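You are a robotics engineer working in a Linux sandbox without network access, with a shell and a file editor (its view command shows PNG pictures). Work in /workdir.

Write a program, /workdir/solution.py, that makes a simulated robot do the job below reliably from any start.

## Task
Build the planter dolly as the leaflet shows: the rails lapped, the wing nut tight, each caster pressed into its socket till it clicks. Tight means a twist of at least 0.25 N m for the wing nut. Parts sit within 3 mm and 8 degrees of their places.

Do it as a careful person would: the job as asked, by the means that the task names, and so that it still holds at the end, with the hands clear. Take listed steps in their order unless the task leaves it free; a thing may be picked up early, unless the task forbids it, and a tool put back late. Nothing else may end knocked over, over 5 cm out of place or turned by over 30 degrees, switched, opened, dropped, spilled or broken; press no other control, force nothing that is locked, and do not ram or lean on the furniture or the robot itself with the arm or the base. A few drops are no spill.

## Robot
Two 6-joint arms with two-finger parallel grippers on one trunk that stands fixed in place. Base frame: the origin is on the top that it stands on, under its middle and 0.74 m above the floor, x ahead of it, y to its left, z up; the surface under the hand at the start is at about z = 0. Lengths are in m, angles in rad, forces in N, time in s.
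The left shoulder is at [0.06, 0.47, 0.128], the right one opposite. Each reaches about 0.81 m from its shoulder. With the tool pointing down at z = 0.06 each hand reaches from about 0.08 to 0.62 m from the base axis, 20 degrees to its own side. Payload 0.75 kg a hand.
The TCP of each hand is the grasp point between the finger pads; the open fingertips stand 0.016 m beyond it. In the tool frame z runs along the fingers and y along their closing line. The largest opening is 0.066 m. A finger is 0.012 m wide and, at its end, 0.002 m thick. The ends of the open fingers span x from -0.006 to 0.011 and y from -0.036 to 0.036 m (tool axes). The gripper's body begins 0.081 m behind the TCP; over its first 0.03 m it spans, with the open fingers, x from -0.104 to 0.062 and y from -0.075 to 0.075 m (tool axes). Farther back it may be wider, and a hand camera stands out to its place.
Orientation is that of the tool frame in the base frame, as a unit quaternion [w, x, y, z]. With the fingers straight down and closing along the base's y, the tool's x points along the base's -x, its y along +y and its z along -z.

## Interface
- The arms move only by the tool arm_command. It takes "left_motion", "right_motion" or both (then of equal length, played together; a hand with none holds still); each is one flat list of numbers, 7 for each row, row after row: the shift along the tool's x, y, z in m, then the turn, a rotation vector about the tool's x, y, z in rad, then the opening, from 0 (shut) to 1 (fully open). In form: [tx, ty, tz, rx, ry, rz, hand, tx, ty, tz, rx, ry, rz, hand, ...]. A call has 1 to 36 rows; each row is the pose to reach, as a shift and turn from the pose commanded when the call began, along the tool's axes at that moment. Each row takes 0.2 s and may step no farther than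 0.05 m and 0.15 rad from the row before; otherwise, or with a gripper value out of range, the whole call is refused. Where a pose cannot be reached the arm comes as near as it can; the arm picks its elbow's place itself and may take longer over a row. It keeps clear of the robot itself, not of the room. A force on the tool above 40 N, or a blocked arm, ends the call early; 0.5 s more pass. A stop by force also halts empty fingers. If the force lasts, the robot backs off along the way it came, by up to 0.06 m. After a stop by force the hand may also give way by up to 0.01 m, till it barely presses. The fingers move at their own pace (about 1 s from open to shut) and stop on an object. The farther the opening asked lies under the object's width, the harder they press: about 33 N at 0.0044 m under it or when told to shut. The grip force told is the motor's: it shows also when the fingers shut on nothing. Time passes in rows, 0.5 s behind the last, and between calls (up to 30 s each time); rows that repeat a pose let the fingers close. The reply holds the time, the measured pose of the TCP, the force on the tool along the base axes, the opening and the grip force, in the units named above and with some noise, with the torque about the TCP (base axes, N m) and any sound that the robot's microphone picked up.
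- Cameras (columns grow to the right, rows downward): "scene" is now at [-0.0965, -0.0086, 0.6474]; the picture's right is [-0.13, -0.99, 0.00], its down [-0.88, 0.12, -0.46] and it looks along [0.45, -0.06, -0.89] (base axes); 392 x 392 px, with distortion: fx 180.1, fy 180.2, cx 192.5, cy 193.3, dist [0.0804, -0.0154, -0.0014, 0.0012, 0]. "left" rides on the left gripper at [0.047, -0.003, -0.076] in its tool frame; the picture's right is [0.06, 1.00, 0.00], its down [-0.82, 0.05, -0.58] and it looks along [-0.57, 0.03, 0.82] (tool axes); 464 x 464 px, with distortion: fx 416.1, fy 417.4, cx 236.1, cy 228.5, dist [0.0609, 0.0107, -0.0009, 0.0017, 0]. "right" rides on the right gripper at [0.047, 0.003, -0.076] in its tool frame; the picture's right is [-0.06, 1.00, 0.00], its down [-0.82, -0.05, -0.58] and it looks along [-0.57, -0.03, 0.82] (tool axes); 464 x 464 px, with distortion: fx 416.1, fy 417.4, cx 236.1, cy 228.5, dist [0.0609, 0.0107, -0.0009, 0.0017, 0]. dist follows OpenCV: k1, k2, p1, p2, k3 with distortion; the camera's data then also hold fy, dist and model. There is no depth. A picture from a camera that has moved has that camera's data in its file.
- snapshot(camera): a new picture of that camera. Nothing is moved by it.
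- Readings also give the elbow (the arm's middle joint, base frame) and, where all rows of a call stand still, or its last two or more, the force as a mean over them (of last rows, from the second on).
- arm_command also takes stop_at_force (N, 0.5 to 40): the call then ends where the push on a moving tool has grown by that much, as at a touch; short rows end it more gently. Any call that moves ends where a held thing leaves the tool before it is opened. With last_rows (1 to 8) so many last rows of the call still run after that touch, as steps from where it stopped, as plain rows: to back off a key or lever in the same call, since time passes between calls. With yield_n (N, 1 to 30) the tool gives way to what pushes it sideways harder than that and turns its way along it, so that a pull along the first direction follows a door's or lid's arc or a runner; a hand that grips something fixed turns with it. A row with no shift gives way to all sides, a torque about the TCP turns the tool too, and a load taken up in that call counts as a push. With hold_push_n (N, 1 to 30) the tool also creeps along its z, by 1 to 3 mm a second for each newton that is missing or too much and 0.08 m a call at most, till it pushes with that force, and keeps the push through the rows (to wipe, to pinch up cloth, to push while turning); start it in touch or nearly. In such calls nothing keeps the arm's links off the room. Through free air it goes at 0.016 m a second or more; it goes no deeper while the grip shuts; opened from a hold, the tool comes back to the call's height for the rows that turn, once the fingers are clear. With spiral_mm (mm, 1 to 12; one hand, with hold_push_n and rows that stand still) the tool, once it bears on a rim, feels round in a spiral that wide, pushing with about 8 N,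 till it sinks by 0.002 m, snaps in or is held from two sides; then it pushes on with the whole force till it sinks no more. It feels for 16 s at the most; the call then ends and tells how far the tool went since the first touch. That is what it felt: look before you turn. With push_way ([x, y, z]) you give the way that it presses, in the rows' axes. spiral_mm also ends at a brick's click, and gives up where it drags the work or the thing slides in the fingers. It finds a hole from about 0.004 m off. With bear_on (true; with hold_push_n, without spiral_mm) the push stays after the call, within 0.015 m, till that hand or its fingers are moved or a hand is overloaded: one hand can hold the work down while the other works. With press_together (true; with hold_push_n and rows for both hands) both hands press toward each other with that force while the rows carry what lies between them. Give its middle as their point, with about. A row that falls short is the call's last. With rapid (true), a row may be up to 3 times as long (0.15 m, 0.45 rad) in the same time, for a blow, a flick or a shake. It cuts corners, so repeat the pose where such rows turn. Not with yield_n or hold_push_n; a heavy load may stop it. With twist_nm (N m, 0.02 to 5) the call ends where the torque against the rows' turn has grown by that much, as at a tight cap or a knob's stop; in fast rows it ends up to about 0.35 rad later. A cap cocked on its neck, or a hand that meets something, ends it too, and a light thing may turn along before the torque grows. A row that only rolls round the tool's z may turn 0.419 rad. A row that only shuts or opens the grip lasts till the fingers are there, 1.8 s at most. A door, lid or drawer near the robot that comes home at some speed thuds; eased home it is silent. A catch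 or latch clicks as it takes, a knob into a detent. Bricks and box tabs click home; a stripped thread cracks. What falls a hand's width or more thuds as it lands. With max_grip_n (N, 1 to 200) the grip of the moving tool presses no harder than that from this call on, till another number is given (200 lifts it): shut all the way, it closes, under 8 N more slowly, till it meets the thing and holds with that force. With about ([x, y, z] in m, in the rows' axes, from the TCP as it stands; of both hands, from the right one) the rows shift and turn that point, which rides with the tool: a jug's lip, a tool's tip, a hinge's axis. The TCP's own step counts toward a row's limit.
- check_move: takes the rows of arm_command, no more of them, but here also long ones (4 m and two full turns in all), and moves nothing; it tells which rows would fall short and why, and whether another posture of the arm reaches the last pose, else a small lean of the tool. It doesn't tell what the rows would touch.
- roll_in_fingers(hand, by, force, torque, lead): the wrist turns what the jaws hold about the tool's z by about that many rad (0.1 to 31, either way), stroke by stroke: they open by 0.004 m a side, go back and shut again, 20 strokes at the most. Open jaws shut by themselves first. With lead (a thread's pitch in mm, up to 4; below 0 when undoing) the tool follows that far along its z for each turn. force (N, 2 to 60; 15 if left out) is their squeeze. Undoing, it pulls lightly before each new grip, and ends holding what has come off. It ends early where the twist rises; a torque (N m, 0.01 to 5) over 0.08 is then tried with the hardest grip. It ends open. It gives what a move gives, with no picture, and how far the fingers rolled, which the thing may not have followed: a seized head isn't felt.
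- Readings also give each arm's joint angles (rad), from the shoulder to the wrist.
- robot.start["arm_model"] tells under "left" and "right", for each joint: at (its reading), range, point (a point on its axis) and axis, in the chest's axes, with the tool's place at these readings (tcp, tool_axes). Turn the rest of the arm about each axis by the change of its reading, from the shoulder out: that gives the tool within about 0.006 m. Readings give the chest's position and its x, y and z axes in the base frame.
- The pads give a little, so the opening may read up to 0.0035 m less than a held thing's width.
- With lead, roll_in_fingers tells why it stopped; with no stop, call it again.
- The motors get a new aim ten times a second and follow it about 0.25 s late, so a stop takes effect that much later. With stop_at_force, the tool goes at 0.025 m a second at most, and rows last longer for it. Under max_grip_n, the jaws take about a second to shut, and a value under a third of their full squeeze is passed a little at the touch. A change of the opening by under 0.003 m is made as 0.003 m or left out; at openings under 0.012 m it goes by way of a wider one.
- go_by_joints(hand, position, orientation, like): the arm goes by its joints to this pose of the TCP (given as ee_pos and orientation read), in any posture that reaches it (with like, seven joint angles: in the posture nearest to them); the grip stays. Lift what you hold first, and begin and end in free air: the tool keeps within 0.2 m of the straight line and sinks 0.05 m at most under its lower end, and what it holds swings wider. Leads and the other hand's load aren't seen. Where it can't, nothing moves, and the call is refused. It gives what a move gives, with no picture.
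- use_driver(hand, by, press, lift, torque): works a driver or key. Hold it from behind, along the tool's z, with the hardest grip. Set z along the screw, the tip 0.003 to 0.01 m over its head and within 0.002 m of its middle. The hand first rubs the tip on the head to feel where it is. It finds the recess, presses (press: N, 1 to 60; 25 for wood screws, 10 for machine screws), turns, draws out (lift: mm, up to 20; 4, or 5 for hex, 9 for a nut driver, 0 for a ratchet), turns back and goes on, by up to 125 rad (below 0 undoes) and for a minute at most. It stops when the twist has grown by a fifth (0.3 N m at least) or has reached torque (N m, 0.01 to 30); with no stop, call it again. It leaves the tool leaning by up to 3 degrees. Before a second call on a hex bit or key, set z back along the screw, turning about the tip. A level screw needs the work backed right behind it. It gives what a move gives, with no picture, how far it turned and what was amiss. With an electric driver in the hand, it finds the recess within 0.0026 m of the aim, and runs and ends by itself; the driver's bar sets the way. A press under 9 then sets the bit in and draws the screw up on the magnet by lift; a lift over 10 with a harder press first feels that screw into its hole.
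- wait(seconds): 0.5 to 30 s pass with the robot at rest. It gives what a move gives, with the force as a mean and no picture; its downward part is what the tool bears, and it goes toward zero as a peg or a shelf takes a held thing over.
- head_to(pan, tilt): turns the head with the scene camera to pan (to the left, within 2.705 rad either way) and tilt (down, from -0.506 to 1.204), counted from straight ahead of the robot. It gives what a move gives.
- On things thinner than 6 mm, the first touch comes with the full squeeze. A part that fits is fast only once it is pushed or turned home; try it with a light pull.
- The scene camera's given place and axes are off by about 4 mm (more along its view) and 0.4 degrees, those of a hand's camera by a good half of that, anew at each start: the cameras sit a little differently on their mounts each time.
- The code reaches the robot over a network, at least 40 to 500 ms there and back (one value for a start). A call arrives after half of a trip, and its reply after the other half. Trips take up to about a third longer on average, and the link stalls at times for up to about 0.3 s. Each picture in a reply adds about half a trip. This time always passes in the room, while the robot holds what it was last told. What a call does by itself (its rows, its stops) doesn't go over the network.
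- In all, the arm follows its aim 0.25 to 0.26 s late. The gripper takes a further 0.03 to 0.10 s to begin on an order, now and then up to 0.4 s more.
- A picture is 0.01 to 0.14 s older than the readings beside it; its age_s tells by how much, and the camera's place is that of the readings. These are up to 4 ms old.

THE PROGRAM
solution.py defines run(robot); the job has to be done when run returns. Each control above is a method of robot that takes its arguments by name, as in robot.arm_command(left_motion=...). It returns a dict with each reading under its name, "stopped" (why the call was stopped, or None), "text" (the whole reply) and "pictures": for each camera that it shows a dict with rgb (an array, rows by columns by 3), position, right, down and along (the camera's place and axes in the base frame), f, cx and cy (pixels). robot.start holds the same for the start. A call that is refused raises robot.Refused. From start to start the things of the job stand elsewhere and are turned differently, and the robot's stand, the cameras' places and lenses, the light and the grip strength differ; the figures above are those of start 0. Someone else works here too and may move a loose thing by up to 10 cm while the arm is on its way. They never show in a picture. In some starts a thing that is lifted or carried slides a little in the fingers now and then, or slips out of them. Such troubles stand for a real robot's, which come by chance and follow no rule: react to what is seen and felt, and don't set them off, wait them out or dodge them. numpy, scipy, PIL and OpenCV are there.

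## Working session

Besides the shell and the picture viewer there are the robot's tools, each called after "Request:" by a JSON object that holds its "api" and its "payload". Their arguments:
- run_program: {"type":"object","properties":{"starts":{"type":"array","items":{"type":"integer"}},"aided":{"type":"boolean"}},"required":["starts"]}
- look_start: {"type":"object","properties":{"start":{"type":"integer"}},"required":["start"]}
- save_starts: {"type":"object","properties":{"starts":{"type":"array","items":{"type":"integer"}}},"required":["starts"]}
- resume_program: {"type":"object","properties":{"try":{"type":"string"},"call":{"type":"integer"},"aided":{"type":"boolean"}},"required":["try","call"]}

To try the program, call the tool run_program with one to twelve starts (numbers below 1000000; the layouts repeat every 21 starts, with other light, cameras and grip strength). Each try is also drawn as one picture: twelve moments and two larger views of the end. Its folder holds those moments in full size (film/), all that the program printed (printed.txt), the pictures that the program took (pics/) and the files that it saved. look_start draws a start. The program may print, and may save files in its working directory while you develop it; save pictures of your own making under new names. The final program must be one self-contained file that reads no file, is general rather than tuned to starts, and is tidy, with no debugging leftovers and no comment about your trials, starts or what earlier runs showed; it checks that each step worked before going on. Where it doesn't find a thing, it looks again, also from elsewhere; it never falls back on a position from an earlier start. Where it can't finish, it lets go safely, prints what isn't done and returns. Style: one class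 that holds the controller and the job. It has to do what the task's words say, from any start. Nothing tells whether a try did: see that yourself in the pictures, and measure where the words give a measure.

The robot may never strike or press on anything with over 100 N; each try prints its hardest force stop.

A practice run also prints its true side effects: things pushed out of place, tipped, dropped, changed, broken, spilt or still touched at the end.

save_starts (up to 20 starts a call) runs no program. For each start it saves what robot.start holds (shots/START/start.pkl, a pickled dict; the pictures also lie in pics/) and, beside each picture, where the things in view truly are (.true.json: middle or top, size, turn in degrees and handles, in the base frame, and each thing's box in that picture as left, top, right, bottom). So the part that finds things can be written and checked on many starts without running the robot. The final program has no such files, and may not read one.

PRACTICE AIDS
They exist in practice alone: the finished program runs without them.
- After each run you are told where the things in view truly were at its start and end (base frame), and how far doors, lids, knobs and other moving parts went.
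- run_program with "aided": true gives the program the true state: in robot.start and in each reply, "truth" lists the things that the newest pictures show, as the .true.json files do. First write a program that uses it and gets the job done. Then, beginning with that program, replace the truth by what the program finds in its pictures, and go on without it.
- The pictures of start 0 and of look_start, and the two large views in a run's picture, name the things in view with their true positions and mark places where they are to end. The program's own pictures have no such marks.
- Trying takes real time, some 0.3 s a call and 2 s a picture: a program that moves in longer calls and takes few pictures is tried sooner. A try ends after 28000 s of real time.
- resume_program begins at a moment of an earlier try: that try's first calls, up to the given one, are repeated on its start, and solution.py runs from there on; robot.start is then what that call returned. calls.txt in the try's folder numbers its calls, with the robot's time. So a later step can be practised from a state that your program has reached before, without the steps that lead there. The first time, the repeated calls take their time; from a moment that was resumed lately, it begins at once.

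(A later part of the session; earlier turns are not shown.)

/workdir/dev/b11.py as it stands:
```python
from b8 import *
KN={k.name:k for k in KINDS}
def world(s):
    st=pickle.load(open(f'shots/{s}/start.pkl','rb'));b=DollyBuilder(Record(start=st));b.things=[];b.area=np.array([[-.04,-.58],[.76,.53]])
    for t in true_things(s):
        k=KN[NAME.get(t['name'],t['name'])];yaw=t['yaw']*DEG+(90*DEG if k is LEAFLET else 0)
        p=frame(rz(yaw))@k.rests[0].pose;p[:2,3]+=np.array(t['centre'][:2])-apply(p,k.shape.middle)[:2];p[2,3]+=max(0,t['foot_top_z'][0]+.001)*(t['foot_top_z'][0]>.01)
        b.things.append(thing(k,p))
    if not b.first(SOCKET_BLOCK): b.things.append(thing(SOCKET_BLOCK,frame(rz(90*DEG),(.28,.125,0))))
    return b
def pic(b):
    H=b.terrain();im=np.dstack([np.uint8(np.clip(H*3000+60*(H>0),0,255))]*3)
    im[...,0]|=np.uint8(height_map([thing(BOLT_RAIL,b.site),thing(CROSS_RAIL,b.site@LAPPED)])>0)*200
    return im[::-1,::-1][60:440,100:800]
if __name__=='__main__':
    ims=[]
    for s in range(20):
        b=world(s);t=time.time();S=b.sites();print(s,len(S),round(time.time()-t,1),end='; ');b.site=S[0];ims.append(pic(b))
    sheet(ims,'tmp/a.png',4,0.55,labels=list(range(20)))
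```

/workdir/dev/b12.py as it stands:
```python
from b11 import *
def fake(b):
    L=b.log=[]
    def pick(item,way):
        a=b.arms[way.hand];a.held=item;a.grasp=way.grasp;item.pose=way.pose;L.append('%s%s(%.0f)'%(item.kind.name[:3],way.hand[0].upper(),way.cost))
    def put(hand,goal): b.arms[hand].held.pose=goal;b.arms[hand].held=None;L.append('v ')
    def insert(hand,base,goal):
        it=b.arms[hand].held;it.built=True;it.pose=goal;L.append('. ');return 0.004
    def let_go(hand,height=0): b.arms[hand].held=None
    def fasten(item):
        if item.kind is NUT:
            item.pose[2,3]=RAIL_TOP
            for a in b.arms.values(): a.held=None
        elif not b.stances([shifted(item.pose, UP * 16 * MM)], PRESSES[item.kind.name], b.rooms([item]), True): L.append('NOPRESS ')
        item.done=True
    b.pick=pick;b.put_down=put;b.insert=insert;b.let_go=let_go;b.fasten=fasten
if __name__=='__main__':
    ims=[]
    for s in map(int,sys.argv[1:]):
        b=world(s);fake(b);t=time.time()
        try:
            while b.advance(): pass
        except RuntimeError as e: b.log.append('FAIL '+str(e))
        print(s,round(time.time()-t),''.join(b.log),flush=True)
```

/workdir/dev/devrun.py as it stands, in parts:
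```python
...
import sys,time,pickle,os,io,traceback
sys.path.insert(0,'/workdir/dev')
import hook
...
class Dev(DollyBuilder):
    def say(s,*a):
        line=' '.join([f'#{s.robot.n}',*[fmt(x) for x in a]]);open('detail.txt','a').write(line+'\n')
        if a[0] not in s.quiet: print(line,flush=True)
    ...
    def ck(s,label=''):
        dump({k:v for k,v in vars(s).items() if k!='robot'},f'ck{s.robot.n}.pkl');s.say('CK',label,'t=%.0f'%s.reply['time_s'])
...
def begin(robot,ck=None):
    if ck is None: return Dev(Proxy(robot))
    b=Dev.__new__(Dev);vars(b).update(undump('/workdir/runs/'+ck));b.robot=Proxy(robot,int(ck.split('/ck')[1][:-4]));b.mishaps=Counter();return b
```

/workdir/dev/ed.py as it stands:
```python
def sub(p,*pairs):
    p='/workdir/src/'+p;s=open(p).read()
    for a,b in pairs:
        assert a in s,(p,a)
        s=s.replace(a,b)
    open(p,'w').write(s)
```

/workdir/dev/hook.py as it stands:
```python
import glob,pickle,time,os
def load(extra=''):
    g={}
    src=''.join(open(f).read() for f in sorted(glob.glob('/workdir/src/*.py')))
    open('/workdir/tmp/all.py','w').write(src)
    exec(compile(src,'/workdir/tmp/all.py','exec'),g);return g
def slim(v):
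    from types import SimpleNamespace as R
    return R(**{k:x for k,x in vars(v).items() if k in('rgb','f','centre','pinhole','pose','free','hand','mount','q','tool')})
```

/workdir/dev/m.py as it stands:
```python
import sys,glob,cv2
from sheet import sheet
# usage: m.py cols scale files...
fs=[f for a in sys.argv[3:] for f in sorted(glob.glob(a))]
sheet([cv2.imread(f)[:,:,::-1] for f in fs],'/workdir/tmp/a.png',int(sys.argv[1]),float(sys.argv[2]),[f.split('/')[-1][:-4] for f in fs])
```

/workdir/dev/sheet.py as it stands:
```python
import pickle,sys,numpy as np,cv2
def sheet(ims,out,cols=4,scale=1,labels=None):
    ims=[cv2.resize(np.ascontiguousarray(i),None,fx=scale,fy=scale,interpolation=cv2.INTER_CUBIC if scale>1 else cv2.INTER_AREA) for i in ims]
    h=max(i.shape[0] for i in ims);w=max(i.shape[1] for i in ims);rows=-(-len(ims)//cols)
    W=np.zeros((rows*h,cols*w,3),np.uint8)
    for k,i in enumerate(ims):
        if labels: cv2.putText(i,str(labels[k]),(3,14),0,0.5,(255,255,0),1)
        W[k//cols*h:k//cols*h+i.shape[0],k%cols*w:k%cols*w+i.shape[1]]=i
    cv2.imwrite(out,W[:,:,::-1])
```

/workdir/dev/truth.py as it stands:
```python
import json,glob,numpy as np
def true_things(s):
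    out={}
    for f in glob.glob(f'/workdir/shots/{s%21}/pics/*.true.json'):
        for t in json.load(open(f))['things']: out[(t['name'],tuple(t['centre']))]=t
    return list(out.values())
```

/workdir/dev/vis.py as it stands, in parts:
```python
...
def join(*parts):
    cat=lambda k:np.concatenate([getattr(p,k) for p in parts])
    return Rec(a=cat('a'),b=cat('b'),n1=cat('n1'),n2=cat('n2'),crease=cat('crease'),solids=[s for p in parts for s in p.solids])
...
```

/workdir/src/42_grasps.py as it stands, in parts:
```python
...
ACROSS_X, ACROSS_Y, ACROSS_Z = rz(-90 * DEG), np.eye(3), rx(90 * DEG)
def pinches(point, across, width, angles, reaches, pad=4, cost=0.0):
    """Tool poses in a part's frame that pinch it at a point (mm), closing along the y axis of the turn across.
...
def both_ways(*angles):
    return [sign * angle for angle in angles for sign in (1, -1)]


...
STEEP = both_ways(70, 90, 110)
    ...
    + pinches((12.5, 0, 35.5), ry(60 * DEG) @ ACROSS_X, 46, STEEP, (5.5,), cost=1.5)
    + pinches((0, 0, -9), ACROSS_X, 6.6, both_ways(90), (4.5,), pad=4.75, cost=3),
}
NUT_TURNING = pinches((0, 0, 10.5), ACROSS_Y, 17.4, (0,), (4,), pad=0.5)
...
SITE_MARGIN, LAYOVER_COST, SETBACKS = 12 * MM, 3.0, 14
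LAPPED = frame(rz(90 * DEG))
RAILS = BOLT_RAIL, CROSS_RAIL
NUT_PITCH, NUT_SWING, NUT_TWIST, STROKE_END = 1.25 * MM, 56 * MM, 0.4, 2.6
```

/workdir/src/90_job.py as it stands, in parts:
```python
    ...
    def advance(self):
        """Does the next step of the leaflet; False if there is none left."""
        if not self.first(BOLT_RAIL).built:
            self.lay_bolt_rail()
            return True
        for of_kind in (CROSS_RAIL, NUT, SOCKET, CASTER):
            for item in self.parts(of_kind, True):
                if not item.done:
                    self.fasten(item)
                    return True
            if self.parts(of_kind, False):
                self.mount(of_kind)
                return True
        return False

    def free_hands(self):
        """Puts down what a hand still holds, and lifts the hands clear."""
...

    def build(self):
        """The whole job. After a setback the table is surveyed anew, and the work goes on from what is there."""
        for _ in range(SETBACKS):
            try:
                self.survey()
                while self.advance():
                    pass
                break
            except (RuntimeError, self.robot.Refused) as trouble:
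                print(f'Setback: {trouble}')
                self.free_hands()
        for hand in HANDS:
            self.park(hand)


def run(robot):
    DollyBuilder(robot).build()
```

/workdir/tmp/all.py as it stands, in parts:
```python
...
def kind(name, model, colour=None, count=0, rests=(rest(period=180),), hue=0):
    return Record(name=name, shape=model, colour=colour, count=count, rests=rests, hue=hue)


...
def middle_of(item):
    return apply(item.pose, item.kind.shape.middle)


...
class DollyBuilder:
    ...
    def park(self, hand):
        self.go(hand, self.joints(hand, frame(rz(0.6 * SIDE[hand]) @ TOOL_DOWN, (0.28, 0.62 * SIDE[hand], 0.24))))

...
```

View /workdir/tmp/a.png

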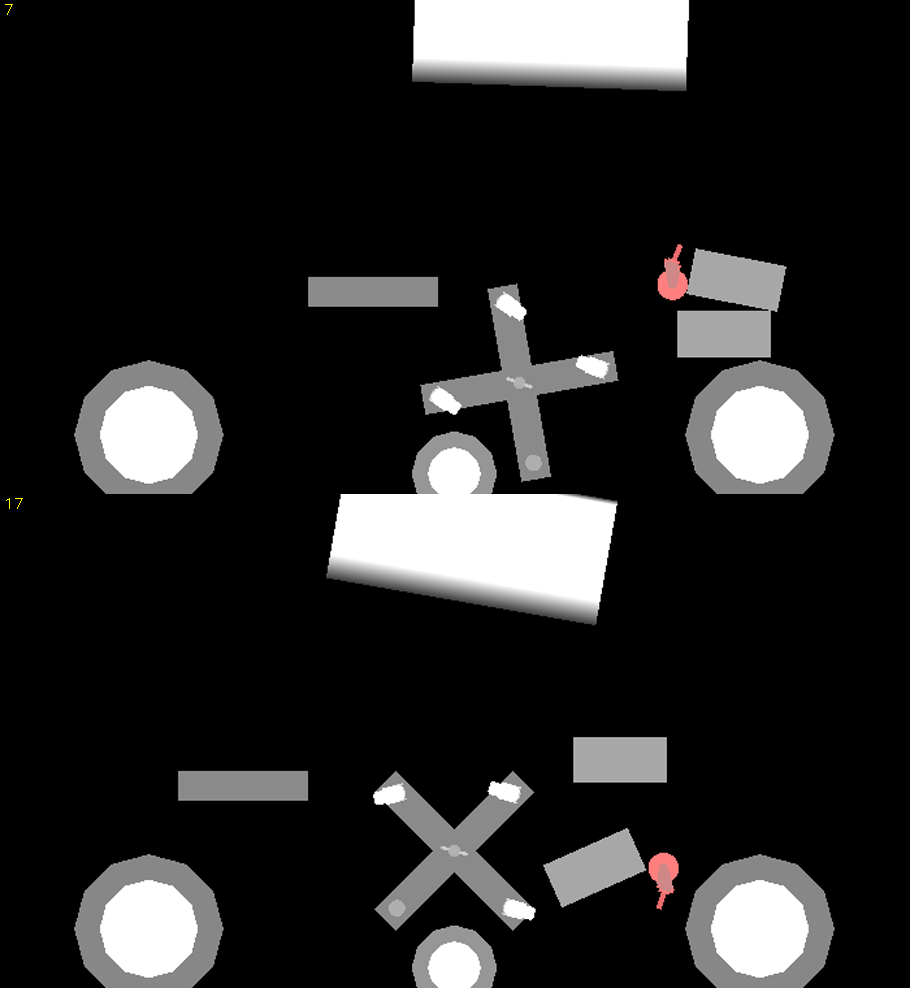

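```bash
cd /workdir; cat > tmp/e.py <<'EOF'
import sys; sys.path.insert(0,'/workdir/dev')
from ed import sub
sub('42_grasps.py',
("""    + pinches((0, 0, -9), ACROSS_X, 6.6, both_ways(90), (4.5,), pad=4.75, cost=3),
""","""    + [grasp for roll in (0, -22, 22) for place in (-9, -17)
       for grasp in pinches((0, 0, place), rz(roll * DEG) @ ACROSS_X, 6.6, STEEP, (4.5,), pad=4.75, cost=3 - place / 9)],
"""))
sub('90_job.py',
("""    def build(self):
        \"\"\"The whole job. After a setback the table is surveyed anew, and the work goes on from what is there.\"\"\"
        for _ in range(SETBACKS):
            try:
                self.survey()
                while self.advance():
                    pass
                break
            except (RuntimeError, self.robot.Refused) as trouble:
                print(f'Setback: {trouble}')
                self.free_hands()
        for hand in HANDS:
            self.park(hand)
""","""    def build(self):
        \"\"\"The whole job. After a setback the table is surveyed anew, and the work goes on from what is there.\"\"\"
        troubles = RuntimeError, self.robot.Refused
        for _ in range(SETBACKS):
            try:
                self.survey()
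                while self.advance():
                    pass
                break
            except troubles as trouble:
                print(f'Setback: {trouble}')
                with suppress(*troubles):
                    self.free_hands()
        for hand in HANDS:
            with suppress(*troubles):
                self.park(hand)
        counts = {k.name: k.count - sum(item.kind is k and item.done for item in self.things) for k in STEPS}
        undone = ', '.join(f'{count} x {name}' for name, count in counts.items() if count)
        print(f'Not fitted: {undone}' if undone else 'The dolly is built.')
"""),
("for of_kind in (CROSS_RAIL, NUT, SOCKET, CASTER):","for of_kind in STEPS:"))
sub('42_grasps.py',("RAILS = BOLT_RAIL, CROSS_RAIL\n","RAILS, STEPS = (BOLT_RAIL, CROSS_RAIL), (CROSS_RAIL, NUT, SOCKET, CASTER)\n"))
EOF
python3 tmp/e.py; python3 dev/b12.py 7 17
cat >> dev/devrun.py <<'EOF'
def full(robot,ck=None):
    b=begin(robot,ck);adv=b.advance;sur=b.survey
    def advance():
        r=adv();b.ck();return r
    def survey():
        if ck and not b.robot.__dict__.get('once'): b.robot.once=1;return
        try: sur()
        finally: b.say('survey',[(i.kind.name[:3],(middle_of(i)*1000).round().astype(int).tolist()) for i in b.things])
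        b.ck()
    Dev.advance=lambda s:advance();Dev.survey=lambda s:survey()
    b.quiet=Dev.quiet+('CK','press','survey')
    b.build();b.say('END t=%.0f cpu=%.0f'%(b.reply['time_s'],time.process_time()))
    return b
EOF
cat > solution.py <<'EOF'
import sys; sys.path.insert(0,'/workdir/dev')
from devrun import *
def run(robot):
    full(robot)
EOF
```

```text
7 22 casR(0)v bolR(1)v croL(1). winR(2)v winR(1)v winR(0). socR(0). socR(0). socL(0)v socR(0). socL(0)v socR(1). casR(0)v casR(1). casR(3)v casR(1). casR(1). casR(1). 
17 19 casR(0)v bolL(0)v croL(1). winL(0)v winL(1)v winL(0). socL(0). socL(0). socL(0). socL(0). casR(1). casR(1)v casL(1). casR(3)v casR(1). casR(1). 
```

```bash
cd /workdir; sed -i 's/b=begin(robot,ck);adv=b.advance;sur=b.survey/b=begin(robot,ck);adv=lambda:DollyBuilder.advance(b);sur=lambda:DollyBuilder.survey(b)/' dev/devrun.py
```

```text
(no output)
```

Request:
{"api": "run_program", "payload": {"starts": [1,2], "aided": true}}

```text
start 1: the program ran to its end; ended at 1858 s after 895 calls; force stops 0; side effects: none; picture: runs/033_start1/film.png
truly, at the start (base frame, m): bolt rail middle [0.344, -0.16, 0.02], turned 4.0 degrees; cross rail middle [0.207, 0.09, 0.013], turned -87.0 degrees; caster socket middle [0.117, 0.043, 0.016], turned -108.0 degrees; caster socket middle [0.415, 0.235, 0.016], turned 32.0 degrees; caster socket middle [0.29, -0.055, 0.016], turned 174.0 degrees; caster socket middle [0.326, -0.222, 0.016], turned -10.0 degrees; wing nut middle [0.094, -0.204, 0.009], turned 131.0 degrees; stem caster middle [0.32, -0.588, 0.013], turned -62.0 degrees; stem caster middle [0.507, -0.375, 0.013], turned -33.0 degrees; stem caster middle [0.301, -0.269, 0.013], turned 83.0 degrees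; stem caster middle [0.531, -0.485, 0.013], turned -65.0 degrees; caster block middle [0.32, -0.455, 0.018], turned -90.0 degrees; caster block middle [0.215, -0.415, 0.018], turned -90.0 degrees
truly, at the end (base frame, m): bolt rail middle [0.199, -0.113, 0.02], turned -1.0 degrees; cross rail middle [0.199, -0.113, 0.013], turned -89.0 degrees; caster socket middle [0.073, -0.112, 0.023], turned -166.0 degrees; wing nut middle [0.199, -0.113, 0.038], turned 76.0 degrees; stem caster middle [0.32, -0.588, 0.013], turned -62.0 degrees; stem caster middle [0.507, -0.375, 0.013], turned -33.0 degrees; stem caster middle [0.301, -0.269, 0.013], turned 83.0 degrees; stem caster middle [0.531, -0.485, 0.013], turned -65.0 degrees; caster block middle [0.32, -0.455, 0.018], turned -90.0 degrees; caster block middle [0.215, -0.415, 0.018], turned -90.0 degrees; socket block middle [0.28, 0.125, 0.013], turned -90.0 degrees
Setback: the bolt rail slipped out of the fingers
#245 insert cross rail 0 27.518
#298 insert wing nut 0 6.120
#431 insert socket 0 19.384
#469 insert socket 0 19.310
#510 insert socket 0 19.836
Setback: no free way for the left arm
Setback: no free way for the left arm
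Setback: no free way for the left arm
#892 insert socket 0 4.200
Setback: no free way for the left arm
Setback: no free way for the left arm
Setback: no free way for the left arm
Setback: no free way for the left arm
Setback: no free way for the left arm
Setback: no free way for the left arm
Setback: no free way for the left arm
Setback: no free way for the left arm
Setback: no free way for the left arm
Setback: no free way for the left arm
Not fitted: 1 x socket, 4 x caster
#895 END t=1858 cpu=179

start 2: the program ran to its end; ended at 2133 s after 940 calls; force stops 0; side effects: none; picture: runs/033_start2/film.png
truly, at the start (base frame, m): bolt rail middle [0.416, 0.019, 0.02], turned 23.0 degrees; cross rail middle [0.401, 0.486, 0.013], turned -75.0 degrees; caster socket middle [0.197, 0.238, 0.016], turned -117.0 degrees; caster socket middle [0.157, 0.363, 0.016], turned -11.0 degrees; caster socket middle [0.283, 0.237, 0.016], turned 76.0 degrees; caster socket middle [0.089, 0.189, 0.016], turned 137.0 degrees; wing nut middle [0.313, 0.156, 0.009], turned 125.0 degrees; stem caster middle [0.153, 0.092, 0.013], turned -79.0 degrees; stem caster middle [0.43, -0.297, 0.013], turned -39.0 degrees; stem caster middle [0.244, -0.283, 0.013], turned 112.0 degrees; stem caster middle [0.102, -0.066, 0.013], turned 37.0 degrees; caster block middle [0.32, -0.155, 0.018], turned -90.0 degrees; caster block middle [0.215, -0.115, 0.018], turned -90.0 degrees; socket block middle [0.28, 0.425, 0.013], turned -90.0 degrees; leaflet middle [0.691, 0.077, 0.133], turned -93.0 degrees
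truly, at the end (base frame, m): bolt rail middle [0.289, 0.073, 0.02], turned 120.0 degrees; cross rail middle [0.428, 0.276, 0.013], turned 120.0 degrees; caster socket middle [0.197, 0.238, 0.016], turned -117.0 degrees; caster socket middle [0.157, 0.363, 0.016], turned -11.0 degrees; caster socket middle [0.283, 0.237, 0.016], turned 76.0 degrees; caster socket middle [0.089, 0.189, 0.016], turned 137.0 degrees; wing nut middle [0.313, 0.156, 0.009], turned 125.0 degrees; stem caster middle [0.153, 0.092, 0.013], turned -79.0 degrees; stem caster middle [0.43, -0.297, 0.013], turned -39.0 degrees; stem caster middle [0.244, -0.283, 0.013], turned 112.0 degrees; stem caster middle [0.102, -0.066, 0.013], turned 37.0 degrees; socket block middle [0.28, 0.425, 0.013], turned -90.0 degrees
Setback: the bolt rail is not where it was
Setback: the bolt rail is not where it was
Setback: the bolt rail is not where it was
Setback: the bolt rail is not where it was
Setback: the bolt rail is not where it was
Setback: the bolt rail is not where it was
Setback: the bolt rail is not where it was
Setback: the bolt rail is not where it was
Setback: the bolt rail is not where it was
Setback: the bolt rail is not where it was
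Setback: the bolt rail is not where it was
Setback: the bolt rail is not where it was
Setback: the bolt rail is not where it was
Setback: the bolt rail is not where it was
Not fitted: 1 x cross rail, 1 x wing nut, 4 x socket, 4 x caster
#940 END t=2133 cpu=315
```

```bash
cd /workdir; grep -v "settle\|feed\|stroke" runs/033_start1/detail.txt | cut -c1-330 | head -70; ls runs/033_start1 | head -30
```

```text
#47 survey [('lea', [642, -51, 132]), ('bol', [345, -159, 20]), ('cro', [209, 91, 14]), ('cas', [322, -453, 19]), ('cas', [217, -413, 18]), ('soc', [280, 126, 13]), ('soc', [117, 44, 16]), ('soc', [327, -221, 16]), ('soc', [291, -53, 15]), ('soc', [415, 236, 16]), ('cas', [508, -373, 13]), ('cas', [321, -586, 13]), ('cas', [533,
#47 CK  t=98
#49 sighted bolt rail score 0.75/0.60 seen 339 0.954 [[-0.6 -0.2 -0.1] mm [ 0.  -0.  -0.1] deg]
#53 shut right [[ 0.3  0.6 -0.3] mm [-0.2 -0.3  0.1] deg] 44.700
#201 survey [('lea', [637, -59, 133]), ('bol', [292, -138, 19]), ('cro', [209, 91, 14]), ('cas', [216, -414, 19]), ('cas', [322, -453, 19]), ('soc', [281, 126, 14]), ('soc', [327, -221, 16]), ('soc', [291, -53, 16]), ('soc', [118, 44, 15]), ('soc', [415, 236, 16]), ('cas', [321, -587, 14]), ('cas', [302, -268, 13]), ('cas', [533
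#201 CK  t=499
#203 sighted bolt rail score 0.74/0.59 seen 333 0.969 [[ 0.1 -0.   0.4] mm [ 0.  -0.   0.1] deg]
#207 shut right [[0.6 0.1 0.5] mm [ 0.6  0.2 -0.4] deg] 44.700
#209 held bolt rail score 0.67/0.51 seen 260 [[-0.3  0.1 -0.6] mm [-0.1  0.2 -0.1] deg]
#212 down right [[-0.5  0.5  0.2] mm [-0.2  0.2 -0.1] deg]
#214 CK  t=540
#217 sighted cross rail score 0.79/0.63 seen 256 0.999 [[-0.3  0.4 -0.2] mm [-0. -0. -0.] deg]
#223 shut left [[ 0.4  0.4 -0.8] mm [ 0.1  0.3 -0.3] deg] 44.500
#225 held cross rail score 0.71/0.60 seen 118 [[-0.1 -0.6  1.1] mm [-0.1 -0.2 -0.2] deg]
#225 sighted bolt rail score 0.58/0.42 seen 67 0.923 [[-0.7 -0.3  0. ] mm [-0.   0.   0.2] deg]
#245 insert cross rail 0 27.518
#247 CK  t=585
#260 press 8 [-0.09 -0.78  0.53] [ 0.1 -1.6 14.2] False False
#261 press 8 [-0.08 -0.74  0.53] [ 0.9 -1.  14.4] False False
#262 CK  t=611
#264 sighted wing nut score 0.53/0.48 seen 122 0.667 [[-0.   0.5  0. ] mm [-0.   0.   0.1] deg]
#268 shut right [[ 0.2 -0.5  0.2] mm [-0.3 -0.3 -0.3] deg] 39.800
#270 held wing nut score 0.49/0.37 seen 151 [[-1.1  0.   0.4] mm [-0.  -1.  -0.2] deg]
#273 down right [[-0.9 -0.2  0.5] mm [-0.3  0.4 -0. ] deg]
#277 sighted wing nut score 0.56/0.50 seen 100 0.988 [[0.2 0.5 0. ] mm [-0.   0.  -0.1] deg]
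#283 shut right [[-0.  -0.5 -1.5] mm [-0.  -0.1  0.8] deg] 16.300
#285 held wing nut score 0.46/0.44 seen 135 [[ 0.5  0.4 -1.3] mm [0.2 1.1 0.3] deg]
#285 sighted bolt rail score 0.64/0.57 seen 182 0.981 [[ 0.1 -0.8  0. ] mm [ 0.  -0.  -0.1] deg]
#298 insert wing nut 0 6.120
#298 CK  t=661
#303 sighted lapped rails score 0.62/0.51 seen 376 0.998 [[-0.2 -0.8  0.3] mm [ 0.1 -0.  -0. ] deg]
#303 sighted wing nut score 0.36/0.32 seen 163 0.996 [[-0.2 -0.1  0.2] mm [-0.  -0.   0.2] deg]
#305 shut right [[ 0.5 -0.6  0. ] mm [-0.1  0.4  0.2] deg] 16.300
#310 sighted lapped rails score 0.63/0.45 seen 382 0.998 [[ 0.3 -0.1  0.3] mm [ 0.1 -0.   0. ] deg]
#310 sighted wing nut score 0.42/0.38 seen 163 0.996 [[-0.   0.  -0.2] mm [-0.   0.   0.5] deg]
#312 shut right [[ 0.7 -0.9  0.4] mm [-0.3 -0.1  0.6] deg] 16.300
#317 sighted lapped rails score 0.63/0.42 seen 386 0.997 [[ 0.1 -0.3  0.3] mm [ 0.1 -0.   0.1] deg]
#317 sighted wing nut score 0.42/0.37 seen 162 0.996 [[-0.1 -0.  -0.1] mm [-0.  -0.   0.3] deg]
#318 shut right [[-0.1  0.5 -0.4] mm [-0.1  0.3  0. ] deg] 16.300
#323 sighted lapped rails score 0.64/0.57 seen 389 0.996 [[-0.5 -0.3  0.4] mm [ 0.1 -0.   0.2] deg]
#323 sighted wing nut score 0.40/0.35 seen 165 0.996 [[-0.3 -0.1  0.5] mm [-0.  -0.   0.2] deg]
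#325 shut right [[ 0.4 -0.1 -0.3] mm [ 0.3 -0.3  0.4] deg] 16.300
#330 sighted lapped rails score 0.70/0.64 seen 393 0.998 [[-0.1 -0.4  0.3] mm [0.1 0.  0. ] deg]
#330 sighted wing nut score 0.41/0.30 seen 166 0.994 [[-0.  -0.1  0.1] mm [-0.   0.  -0.2] deg]
#332 shut right [[ 0.1 -0.   0. ] mm [-0.1  0.1 -0.3] deg] 16.300
#337 sighted lapped rails score 0.69/0.63 seen 382 0.998 [[0.1 0.5 0.3] mm [ 0.1  0.  -0.1] deg]
#337 sighted wing nut score 0.42/0.35 seen 162 0.984 [[-0.1  0.  -0.1] mm [-0.  -0.   0.7] deg]
#338 shut right [[-0.9  0.1 -1.7] mm [ 0.3 -0.3  0.5] deg] 16.300
#343 sighted lapped rails score 0.67/0.60 seen 395 0.997 [[0.  0.4 0.4] mm [0. 0. 0.] deg]
#343 sighted wing nut score 0.41/0.33 seen 164 0.966 [[-0.  -0.1  0.3] mm [-0.  -0.   0.7] deg]
#345 shut right [[0.2 0.1 0.2] mm [-0.3  0.2  0.8] deg] 16.300
#350 sighted lapped rails score 0.65/0.56 seen 385 0.996 [[0.1 0.  0.2] mm [ 0.1  0.  -0. ] deg]
#350 sighted wing nut score 0.41/0.31 seen 146 0.965 [[-0.1 -0.2 -0.1] mm [-0.   0.  -0.4] deg]
#351 shut right [[-0.4 -0.8  0.3] mm [ 0.3 -0.1 -0.9] deg] 16.300
#356 sighted lapped rails score 0.68/0.64 seen 393 0.993 [[0.3 0.1 0.3] mm [ 0.1  0.  -0. ] deg]
#356 sighted wing nut score 0.42/0.34 seen 162 0.942 [[ 0.2  0.  -0.1] mm [-0.   0.   0.4] deg]
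#357 shut right [[ 0.5 -0.  -0.4] mm [-0.1  0.1  0.5] deg] 16.300
#362 sighted lapped rails score 0.66/0.63 seen 384 0.996 [[0.1 0.2 0.3] mm [ 0.1 -0.  -0. ] deg]
#362 sighted wing nut score 0.42/0.33 seen 163 0.959 [[-0.3 -0.2  0.2] mm [-0.  -0.   0.3] deg]
#363 shut right [[-0.2  0.4 -0.7] mm [0.1 0.  0.2] deg] 16.300
#368 sighted lapped rails score 0.66/0.63 seen 391 0.996 [[0.  0.6 0.2] mm [ 0. -0.  0.] deg]
#368 sighted wing nut score 0.44/0.37 seen 167 0.965 [[-0.2 -0.3 -0.1] mm [ 0.  -0.   0.5] deg]
#370 shut right [[-0.3  0.2 -0.1] mm [-0.2 -0.4  0.7] deg] 16.300
#390 sighted lapped rails score 0.57/0.33 seen 371 0.998 [[-0.3 -0.1  0.3] mm [ 0.   0.  -0.2] deg]
#390 sighted wing nut score 0.47/0.38 seen 143 0.992 [[-0.1  0.  -0.8] mm [-0.  -0.   1.9] deg]
#392 shut right [[ 0.4 -0.4 -0.5] mm [-0.   0.2  1.9] deg] 16.300
#406 CK  t=868
#408 sighted socket score 0.71/0.68 seen 95 0.976 [[-0.5  0.1 -0. ] mm [0. 0. 0.] deg]
#416 shut right [[-0.2  0.5  0.9] mm [-0.2  0.2  0.1] deg] 22.700
#418 held socket score 0.55/0.48 seen 107 [[-0.2  0.2  0.1] mm [ 0.  -0.4 -0. ] deg]
calls.txt
ck201.pkl
ck214.pkl
ck247.pkl
ck262.pkl
ck298.pkl
ck406.pkl
ck433.pkl
ck446.pkl
ck47.pkl
ck471.pkl
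ck484.pkl
ck512.pkl
ck526.pkl
ck638.pkl
ck752.pkl
ck865.pkl
detail.txt
film
film.png
pics
printed.txt
replies.txt
solution.py
v049_sighted.jpg
v049_sighted.pkl
v203_sighted.jpg
v203_sighted.pkl
v209_held.jpg
v209_held.pkl
```

View /workdir/runs/033_start1/film.png

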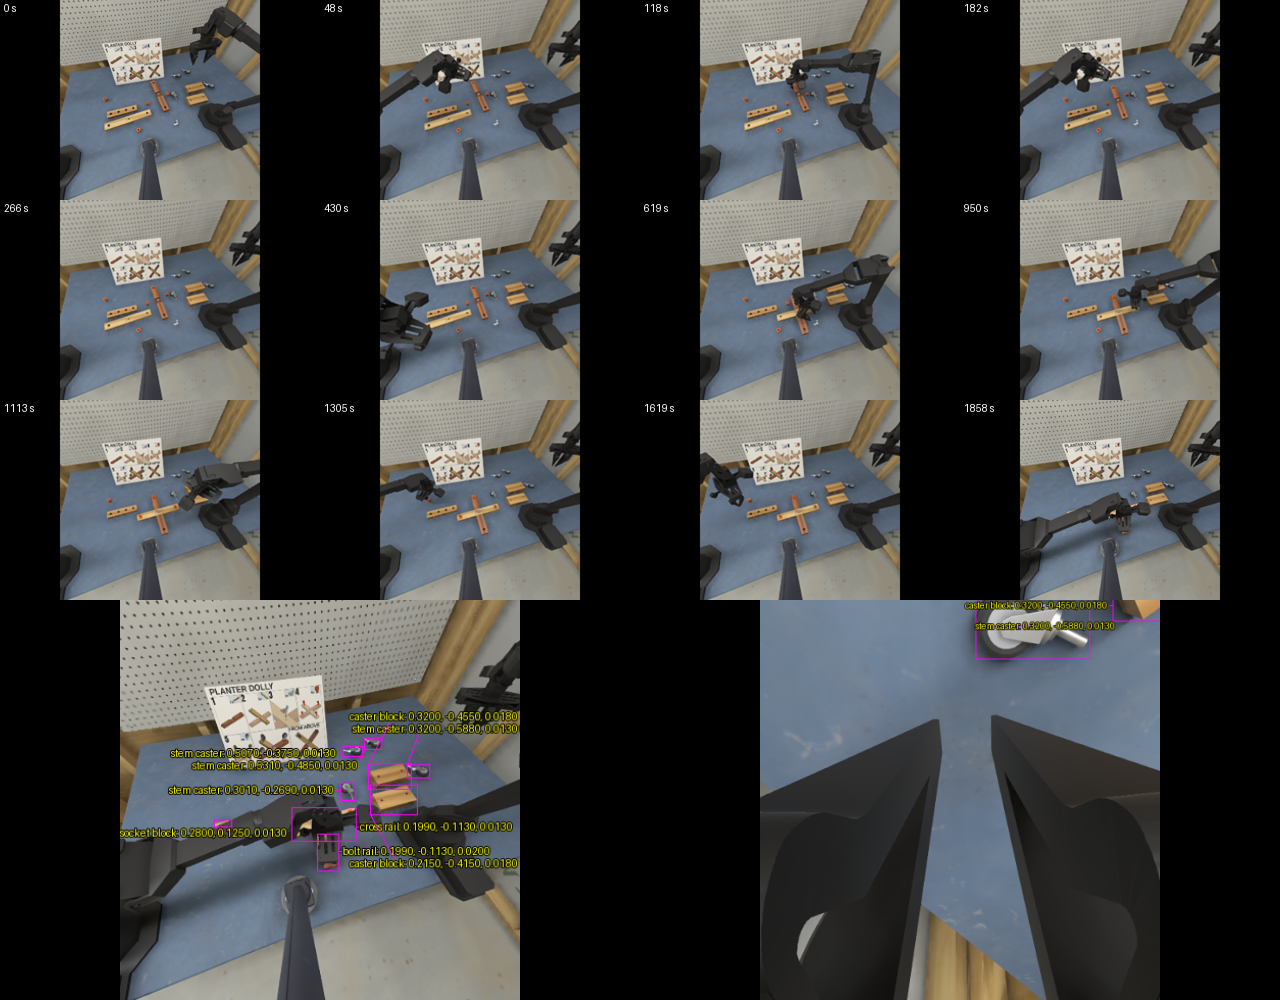

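```bash
cd /workdir; ls runs/033_start1/pics | head -8; ls runs/033_start1/pics | wc -l; cat runs/033_start1/pics/$(ls runs/033_start1/pics | grep json | sed -n 5p) | tr -d ' \n' | cut -c1-600; echo; sed -n 52,58p runs/033_start1/calls.txt | cut -c1-200; grep -v "stroke" runs/033_start1/detail.txt | awk -F'[# ]' '$2>865' | cut -c1-150; echo; grep -v "settle\|feed\|stroke" runs/033_start2/detail.txt | cut -c1-170 | head -40; cat dev/b8.py | head -30
```

```text
000_left.json
000_left.png
000_right.json
000_right.png
000_scene.json
000_scene.png
003_left.json
003_left.png
520
{"position":[0.2924,0.7539,0.3173],"right":[0.6627,0.7489,-0.0037],"down":[0.6593,-0.5811,0.477],"along":[0.3551,-0.3185,-0.8788],"f":416.1,"cx":236.1,"cy":228.5,"fy":417.4,"dist":[0.0609,0.0107,-0.0009,0.0017,0],"model":"radial","age_s":0.039}

52 121.7 s arm_command
53 123.4 s arm_command
54 126.3 s arm_command
55 128.2 s arm_command
56 129.8 s arm_command
57 136.2 s arm_command
58 138.0 s arm_command
#868 sighted socket score 0.55/0.42 seen 105 0.967 [[-0.6 -0.4 -0.1] mm [-0.   0.  -0.1] deg]
#870 settle [-0.47 -0.09 -1.31]
#872 settle [-1.35  0.24 -0.47]
#873 settle [-0.35  0.73 -1.56]
#874 settle [ 2.02 -0.33  0.14]
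#875 settle [ 1.82 -0.86 -0.15]
#876 shut left [[-0.7  0.7  0.8] mm [0.  0.2 0.3] deg] 22.700
#878 held socket score 0.38/0.24 seen 115 [[-0.8 -0.4  4.6] mm [ 0.1  2.9 -0. ] deg]
#878 sighted bolt rail score 0.65/0.63 seen 125 0.981 [[-0.5  0.2  0.1] mm [-0.  -0.  -0.2] deg]
#881 settle [0.45 1.49 1.74]
#882 settle [ 0.33 -0.19  2.05]
#883 settle [-0.35 -0.78 -0.47]
#884 settle [ 0.07 -1.9   0.63]
#885 settle [-0.    1.88 -4.3 ]
#886 settle [-0.52 -0.81 -1.1 ]
#887 feed [-0.93  1.01 -0.31] [-1.7 13.3 -1.1]
#888 feed [ 1.19 -1.81 -0.3 ] [-1.8 11.1 -0.8]
#889 feed [-0.33 -0.89 -4.11] [ 2.1 -2.6  8.1]
#890 feed [-0.33 -0.89 -4.21] [0.  8.2 6. ]
#891 feed [-0.41 -2.78 -4.2 ] [ 0.5 -0.6 12.1]
#892 insert socket 0 4.200
#894 survey [('bol', [200, -111, 20]), ('cro', [200, -110, 13]), ('soc', [207, -238, 23]), ('soc', [325, -110, 23]), ('soc', [195, 12, 23]), ('win', [
#894 survey [('bol', [200, -111, 20]), ('cro', [200, -110, 13]), ('soc', [207, -238, 23]), ('soc', [325, -110, 23]), ('soc', [195, 12, 23]), ('win', [
#894 survey [('bol', [200, -111, 20]), ('cro', [200, -110, 13]), ('soc', [207, -238, 23]), ('soc', [325, -110, 23]), ('soc', [195, 12, 23]), ('win', [
#894 survey [('bol', [200, -111, 20]), ('cro', [200, -110, 13]), ('soc', [207, -238, 23]), ('soc', [325, -110, 23]), ('soc', [195, 12, 23]), ('win', [
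#894 survey [('bol', [200, -111, 20]), ('cro', [200, -110, 13]), ('soc', [207, -238, 23]), ('soc', [325, -110, 23]), ('soc', [195, 12, 23]), ('win', [
#894 survey [('bol', [200, -111, 20]), ('cro', [200, -110, 13]), ('soc', [207, -238, 23]), ('soc', [325, -110, 23]), ('soc', [195, 12, 23]), ('win', [
#894 survey [('bol', [200, -111, 20]), ('cro', [200, -110, 13]), ('soc', [207, -238, 23]), ('soc', [325, -110, 23]), ('soc', [195, 12, 23]), ('win', [
#894 survey [('bol', [200, -111, 20]), ('cro', [200, -110, 13]), ('soc', [207, -238, 23]), ('soc', [325, -110, 23]), ('soc', [195, 12, 23]), ('win', [
#894 survey [('bol', [200, -111, 20]), ('cro', [200, -110, 13]), ('soc', [207, -238, 23]), ('soc', [325, -110, 23]), ('soc', [195, 12, 23]), ('win', [
#895 END t=1858 cpu=179

#47 survey [('lea', [696, 73, 132]), ('bol', [416, 16, 20]), ('cro', [403, 483, 13]), ('cas', [320, -157, 18]), ('cas', [215, -117, 18]), ('soc', [281, 423, 13]), ('soc',
#47 CK  t=105
#49 sighted bolt rail score 0.73/0.55 seen 315 0.968 [[0.3 0.4 0.2] mm [ 0. -0. -0.] deg]
#54 shut right [[-0.2  1.3  0.4] mm [-0.2 -0.1 -0.3] deg] 44.800
#56 held bolt rail score 0.68/0.47 seen 263 [[-0.7  0.2  0.3] mm [-0.1 -0.3  0.3] deg]
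#60 down right [[ 1.2  0.2 -0. ] mm [-0.3 -0.4  0.1] deg]
#62 CK  t=145
#65 sighted cross rail score 0.78/0.62 seen 254 0.999 [[-0.1 -0.8 -0.6] mm [-0. -0. -0.] deg]
#71 shut left [[ 0.2 -0.1 -0.3] mm [0.  0.2 0.1] deg] 44.800
#73 held cross rail score 0.76/0.52 seen 118 [[-1.2 -0.8  0.6] mm [-0.1  0.1  0.1] deg]
#73 sighted bolt rail score 0.65/0.49 seen 103 0.024 [[0.4 0.1 0.1] mm [0.  0.  0.4] deg]
#75 held cross rail score 0.79/0.54 seen 118 [[ 0.1 -0.  -0.1] mm [0.  0.1 0. ] deg]
#78 down left [[ 0.1 -0.   0.5] mm [ 0.1  0.2 -0.3] deg]
#128 survey [('lea', [696, 74, 133]), ('bol', [289, 70, 20]), ('cro', [430, 273, 13]), ('cas', [320, -157, 18]), ('cas', [215, -117, 18]), ('soc', [281, 423, 13]), ('soc'
#128 CK  t=277
#128 CK  t=277
#131 sighted cross rail score 0.82/0.68 seen 244 0.999 [[ 0.4 -0.3 -0.1] mm [-0.  -0.  -0.1] deg]
#136 shut left [[-0.2  0.3 -0.2] mm [ 0.1  0.3 -0.4] deg] 44.800
#138 held cross rail score 0.76/0.47 seen 117 [[ 0.8 -0.7  0.5] mm [-0.1 -0.3 -0.3] deg]
#138 sighted bolt rail score 0.62/0.58 seen 120 0.021 [[ 0.5  0.6 -0. ] mm [ 0.  -0.   0.1] deg]
#140 held cross rail score 0.78/0.48 seen 116 [[ 0.1 -0.  -0.1] mm [ 0.  0. -0.] deg]
#144 down left [[-0.9  1.   0. ] mm [ 0.  -0.3 -0. ] deg]
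#194 survey [('lea', [696, 74, 133]), ('bol', [290, 70, 20]), ('cro', [430, 272, 13]), ('cas', [216, -117, 18]), ('cas', [321, -157, 18]), ('soc', [281, 423, 13]), ('soc'
#194 CK  t=423
#194 CK  t=423
#197 sighted cross rail score 0.82/0.68 seen 248 0.999 [[ 0.3 -0.  -0.2] mm [-0. -0.  0.] deg]
#204 shut left [[-0.2 -0.7  0.4] mm [0.2 0.2 0. ] deg] 44.800
#206 held cross rail score 0.76/0.50 seen 115 [[-0.1 -0.7  0.8] mm [-0.1 -0.3 -0.5] deg]
#206 sighted bolt rail score 0.64/0.59 seen 116 0.020 [[ 0.3  0.7 -0. ] mm [ 0. -0. -0.] deg]
#208 held cross rail score 0.78/0.53 seen 115 [[ 0.1 -0.  -0.1] mm [ 0.   0.1 -0. ] deg]
#212 down left [[ 0.5  0.4 -0.9] mm [ 0.2 -0.3  0. ] deg]
#262 survey [('lea', [696, 73, 133]), ('bol', [290, 70, 20]), ('cro', [429, 274, 13]), ('cas', [320, -157, 18]), ('cas', [216, -117, 18]), ('soc', [281, 423, 13]), ('soc'
#262 CK  t=573
#262 CK  t=573
#265 sighted cross rail score 0.83/0.71 seen 260 1.000 [[ 0.4 -0.6  0.1] mm [-0.  -0.  -0.1] deg]
#269 shut left [[0.3 0.6 0.9] mm [-0.   0.3  0.3] deg] 44.800
#271 held cross rail score 0.75/0.51 seen 113 [[ 1.1 -0.7  0.7] mm [-0.1 -0.3 -0.2] deg]
#271 sighted bolt rail score 0.67/0.54 seen 106 0.020 [[0.3 0.5 0.1] mm [0.  0.  0.1] deg]
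#273 held cross rail score 0.78/0.50 seen 113 [[ 0.1 -0.  -0.1] mm [0.  0.1 0. ] deg]
#276 down left [[-0.2  0.6  0.6] mm [ 0.6 -0.2  0.3] deg]
import sys,pickle,glob,time;sys.path.insert(0,'/workdir/dev');import hook;G=hook.load();globals().update(G);from sheet import sheet
from truth import true_things
np.set_printoptions(precision=2,suppress=True,linewidth=200)
def revive(v):
    r=undistorted(dict(rgb=v.rgb,f=v.f,cx=v.centre[0],cy=v.centre[1],position=v.pose[:3,3],right=v.pose[:3,0],down=v.pose[:3,1],along=v.pose[:3,2]))
    v.gx,v.gy=r.gx,r.gy;classify(v);return v
NAME={'caster socket':'socket','stem caster':'caster'}
def report(things,s):
    out=[]
    for t in true_things(s):
        n=NAME.get(t['name'],t['name']);c=[i for i in things if i.kind.name==n]
        if not c: out.append(n+' MISSING');continue
        i=min(c,key=lambda i:np.linalg.norm(middle_of(i)-t['centre']));e=(middle_of(i)-t['centre'])*1000
        out.append('%s %s%.1f/%.2f'%(n[:6],'' if np.linalg.norm(e)<3 else '!!'+str(e.round()),np.linalg.norm(e),i.score))
    print(s,' | '.join(sorted(out)))
if __name__=='__main__':
  G['DEBUG']=len(sys.argv)==2
  for d in sys.argv[1:]:
    tr,views,cor=pickle.load(open(d+'/log.pkl','rb'));s=int(d.split('start')[1]);views=[revive(v) for v in views]
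    things=[thing(MAST,np.eye(4))]+[thing(ARM_BASE,frame(place=SHOULDER[h]*[1,1,0])) for h in HANDS];ts=[];A=table_area(views)
    for k in KINDS:
        t=time.time();things+=discover(k,k.count,views,things,A);ts.append(time.time()-t)
    report(things,s);print(np.array(ts),A[:,1])
    pickle.dump([(i.kind.name,i.pose) for i in things],open(f'tmp/world{s}.pkl','wb'))
```

```bash
cd /workdir; python3 dev/m.py 3 0.5 runs/033_start2/v073_sighted.jpg runs/033_start2/v138_sighted.jpg runs/033_start1/v878_held.jpg runs/033_start1/v878_sighted.jpg runs/033_start1/v868_sighted.jpg runs/033_start1/v225_sighted.jpg
```

```text
(no output)
```

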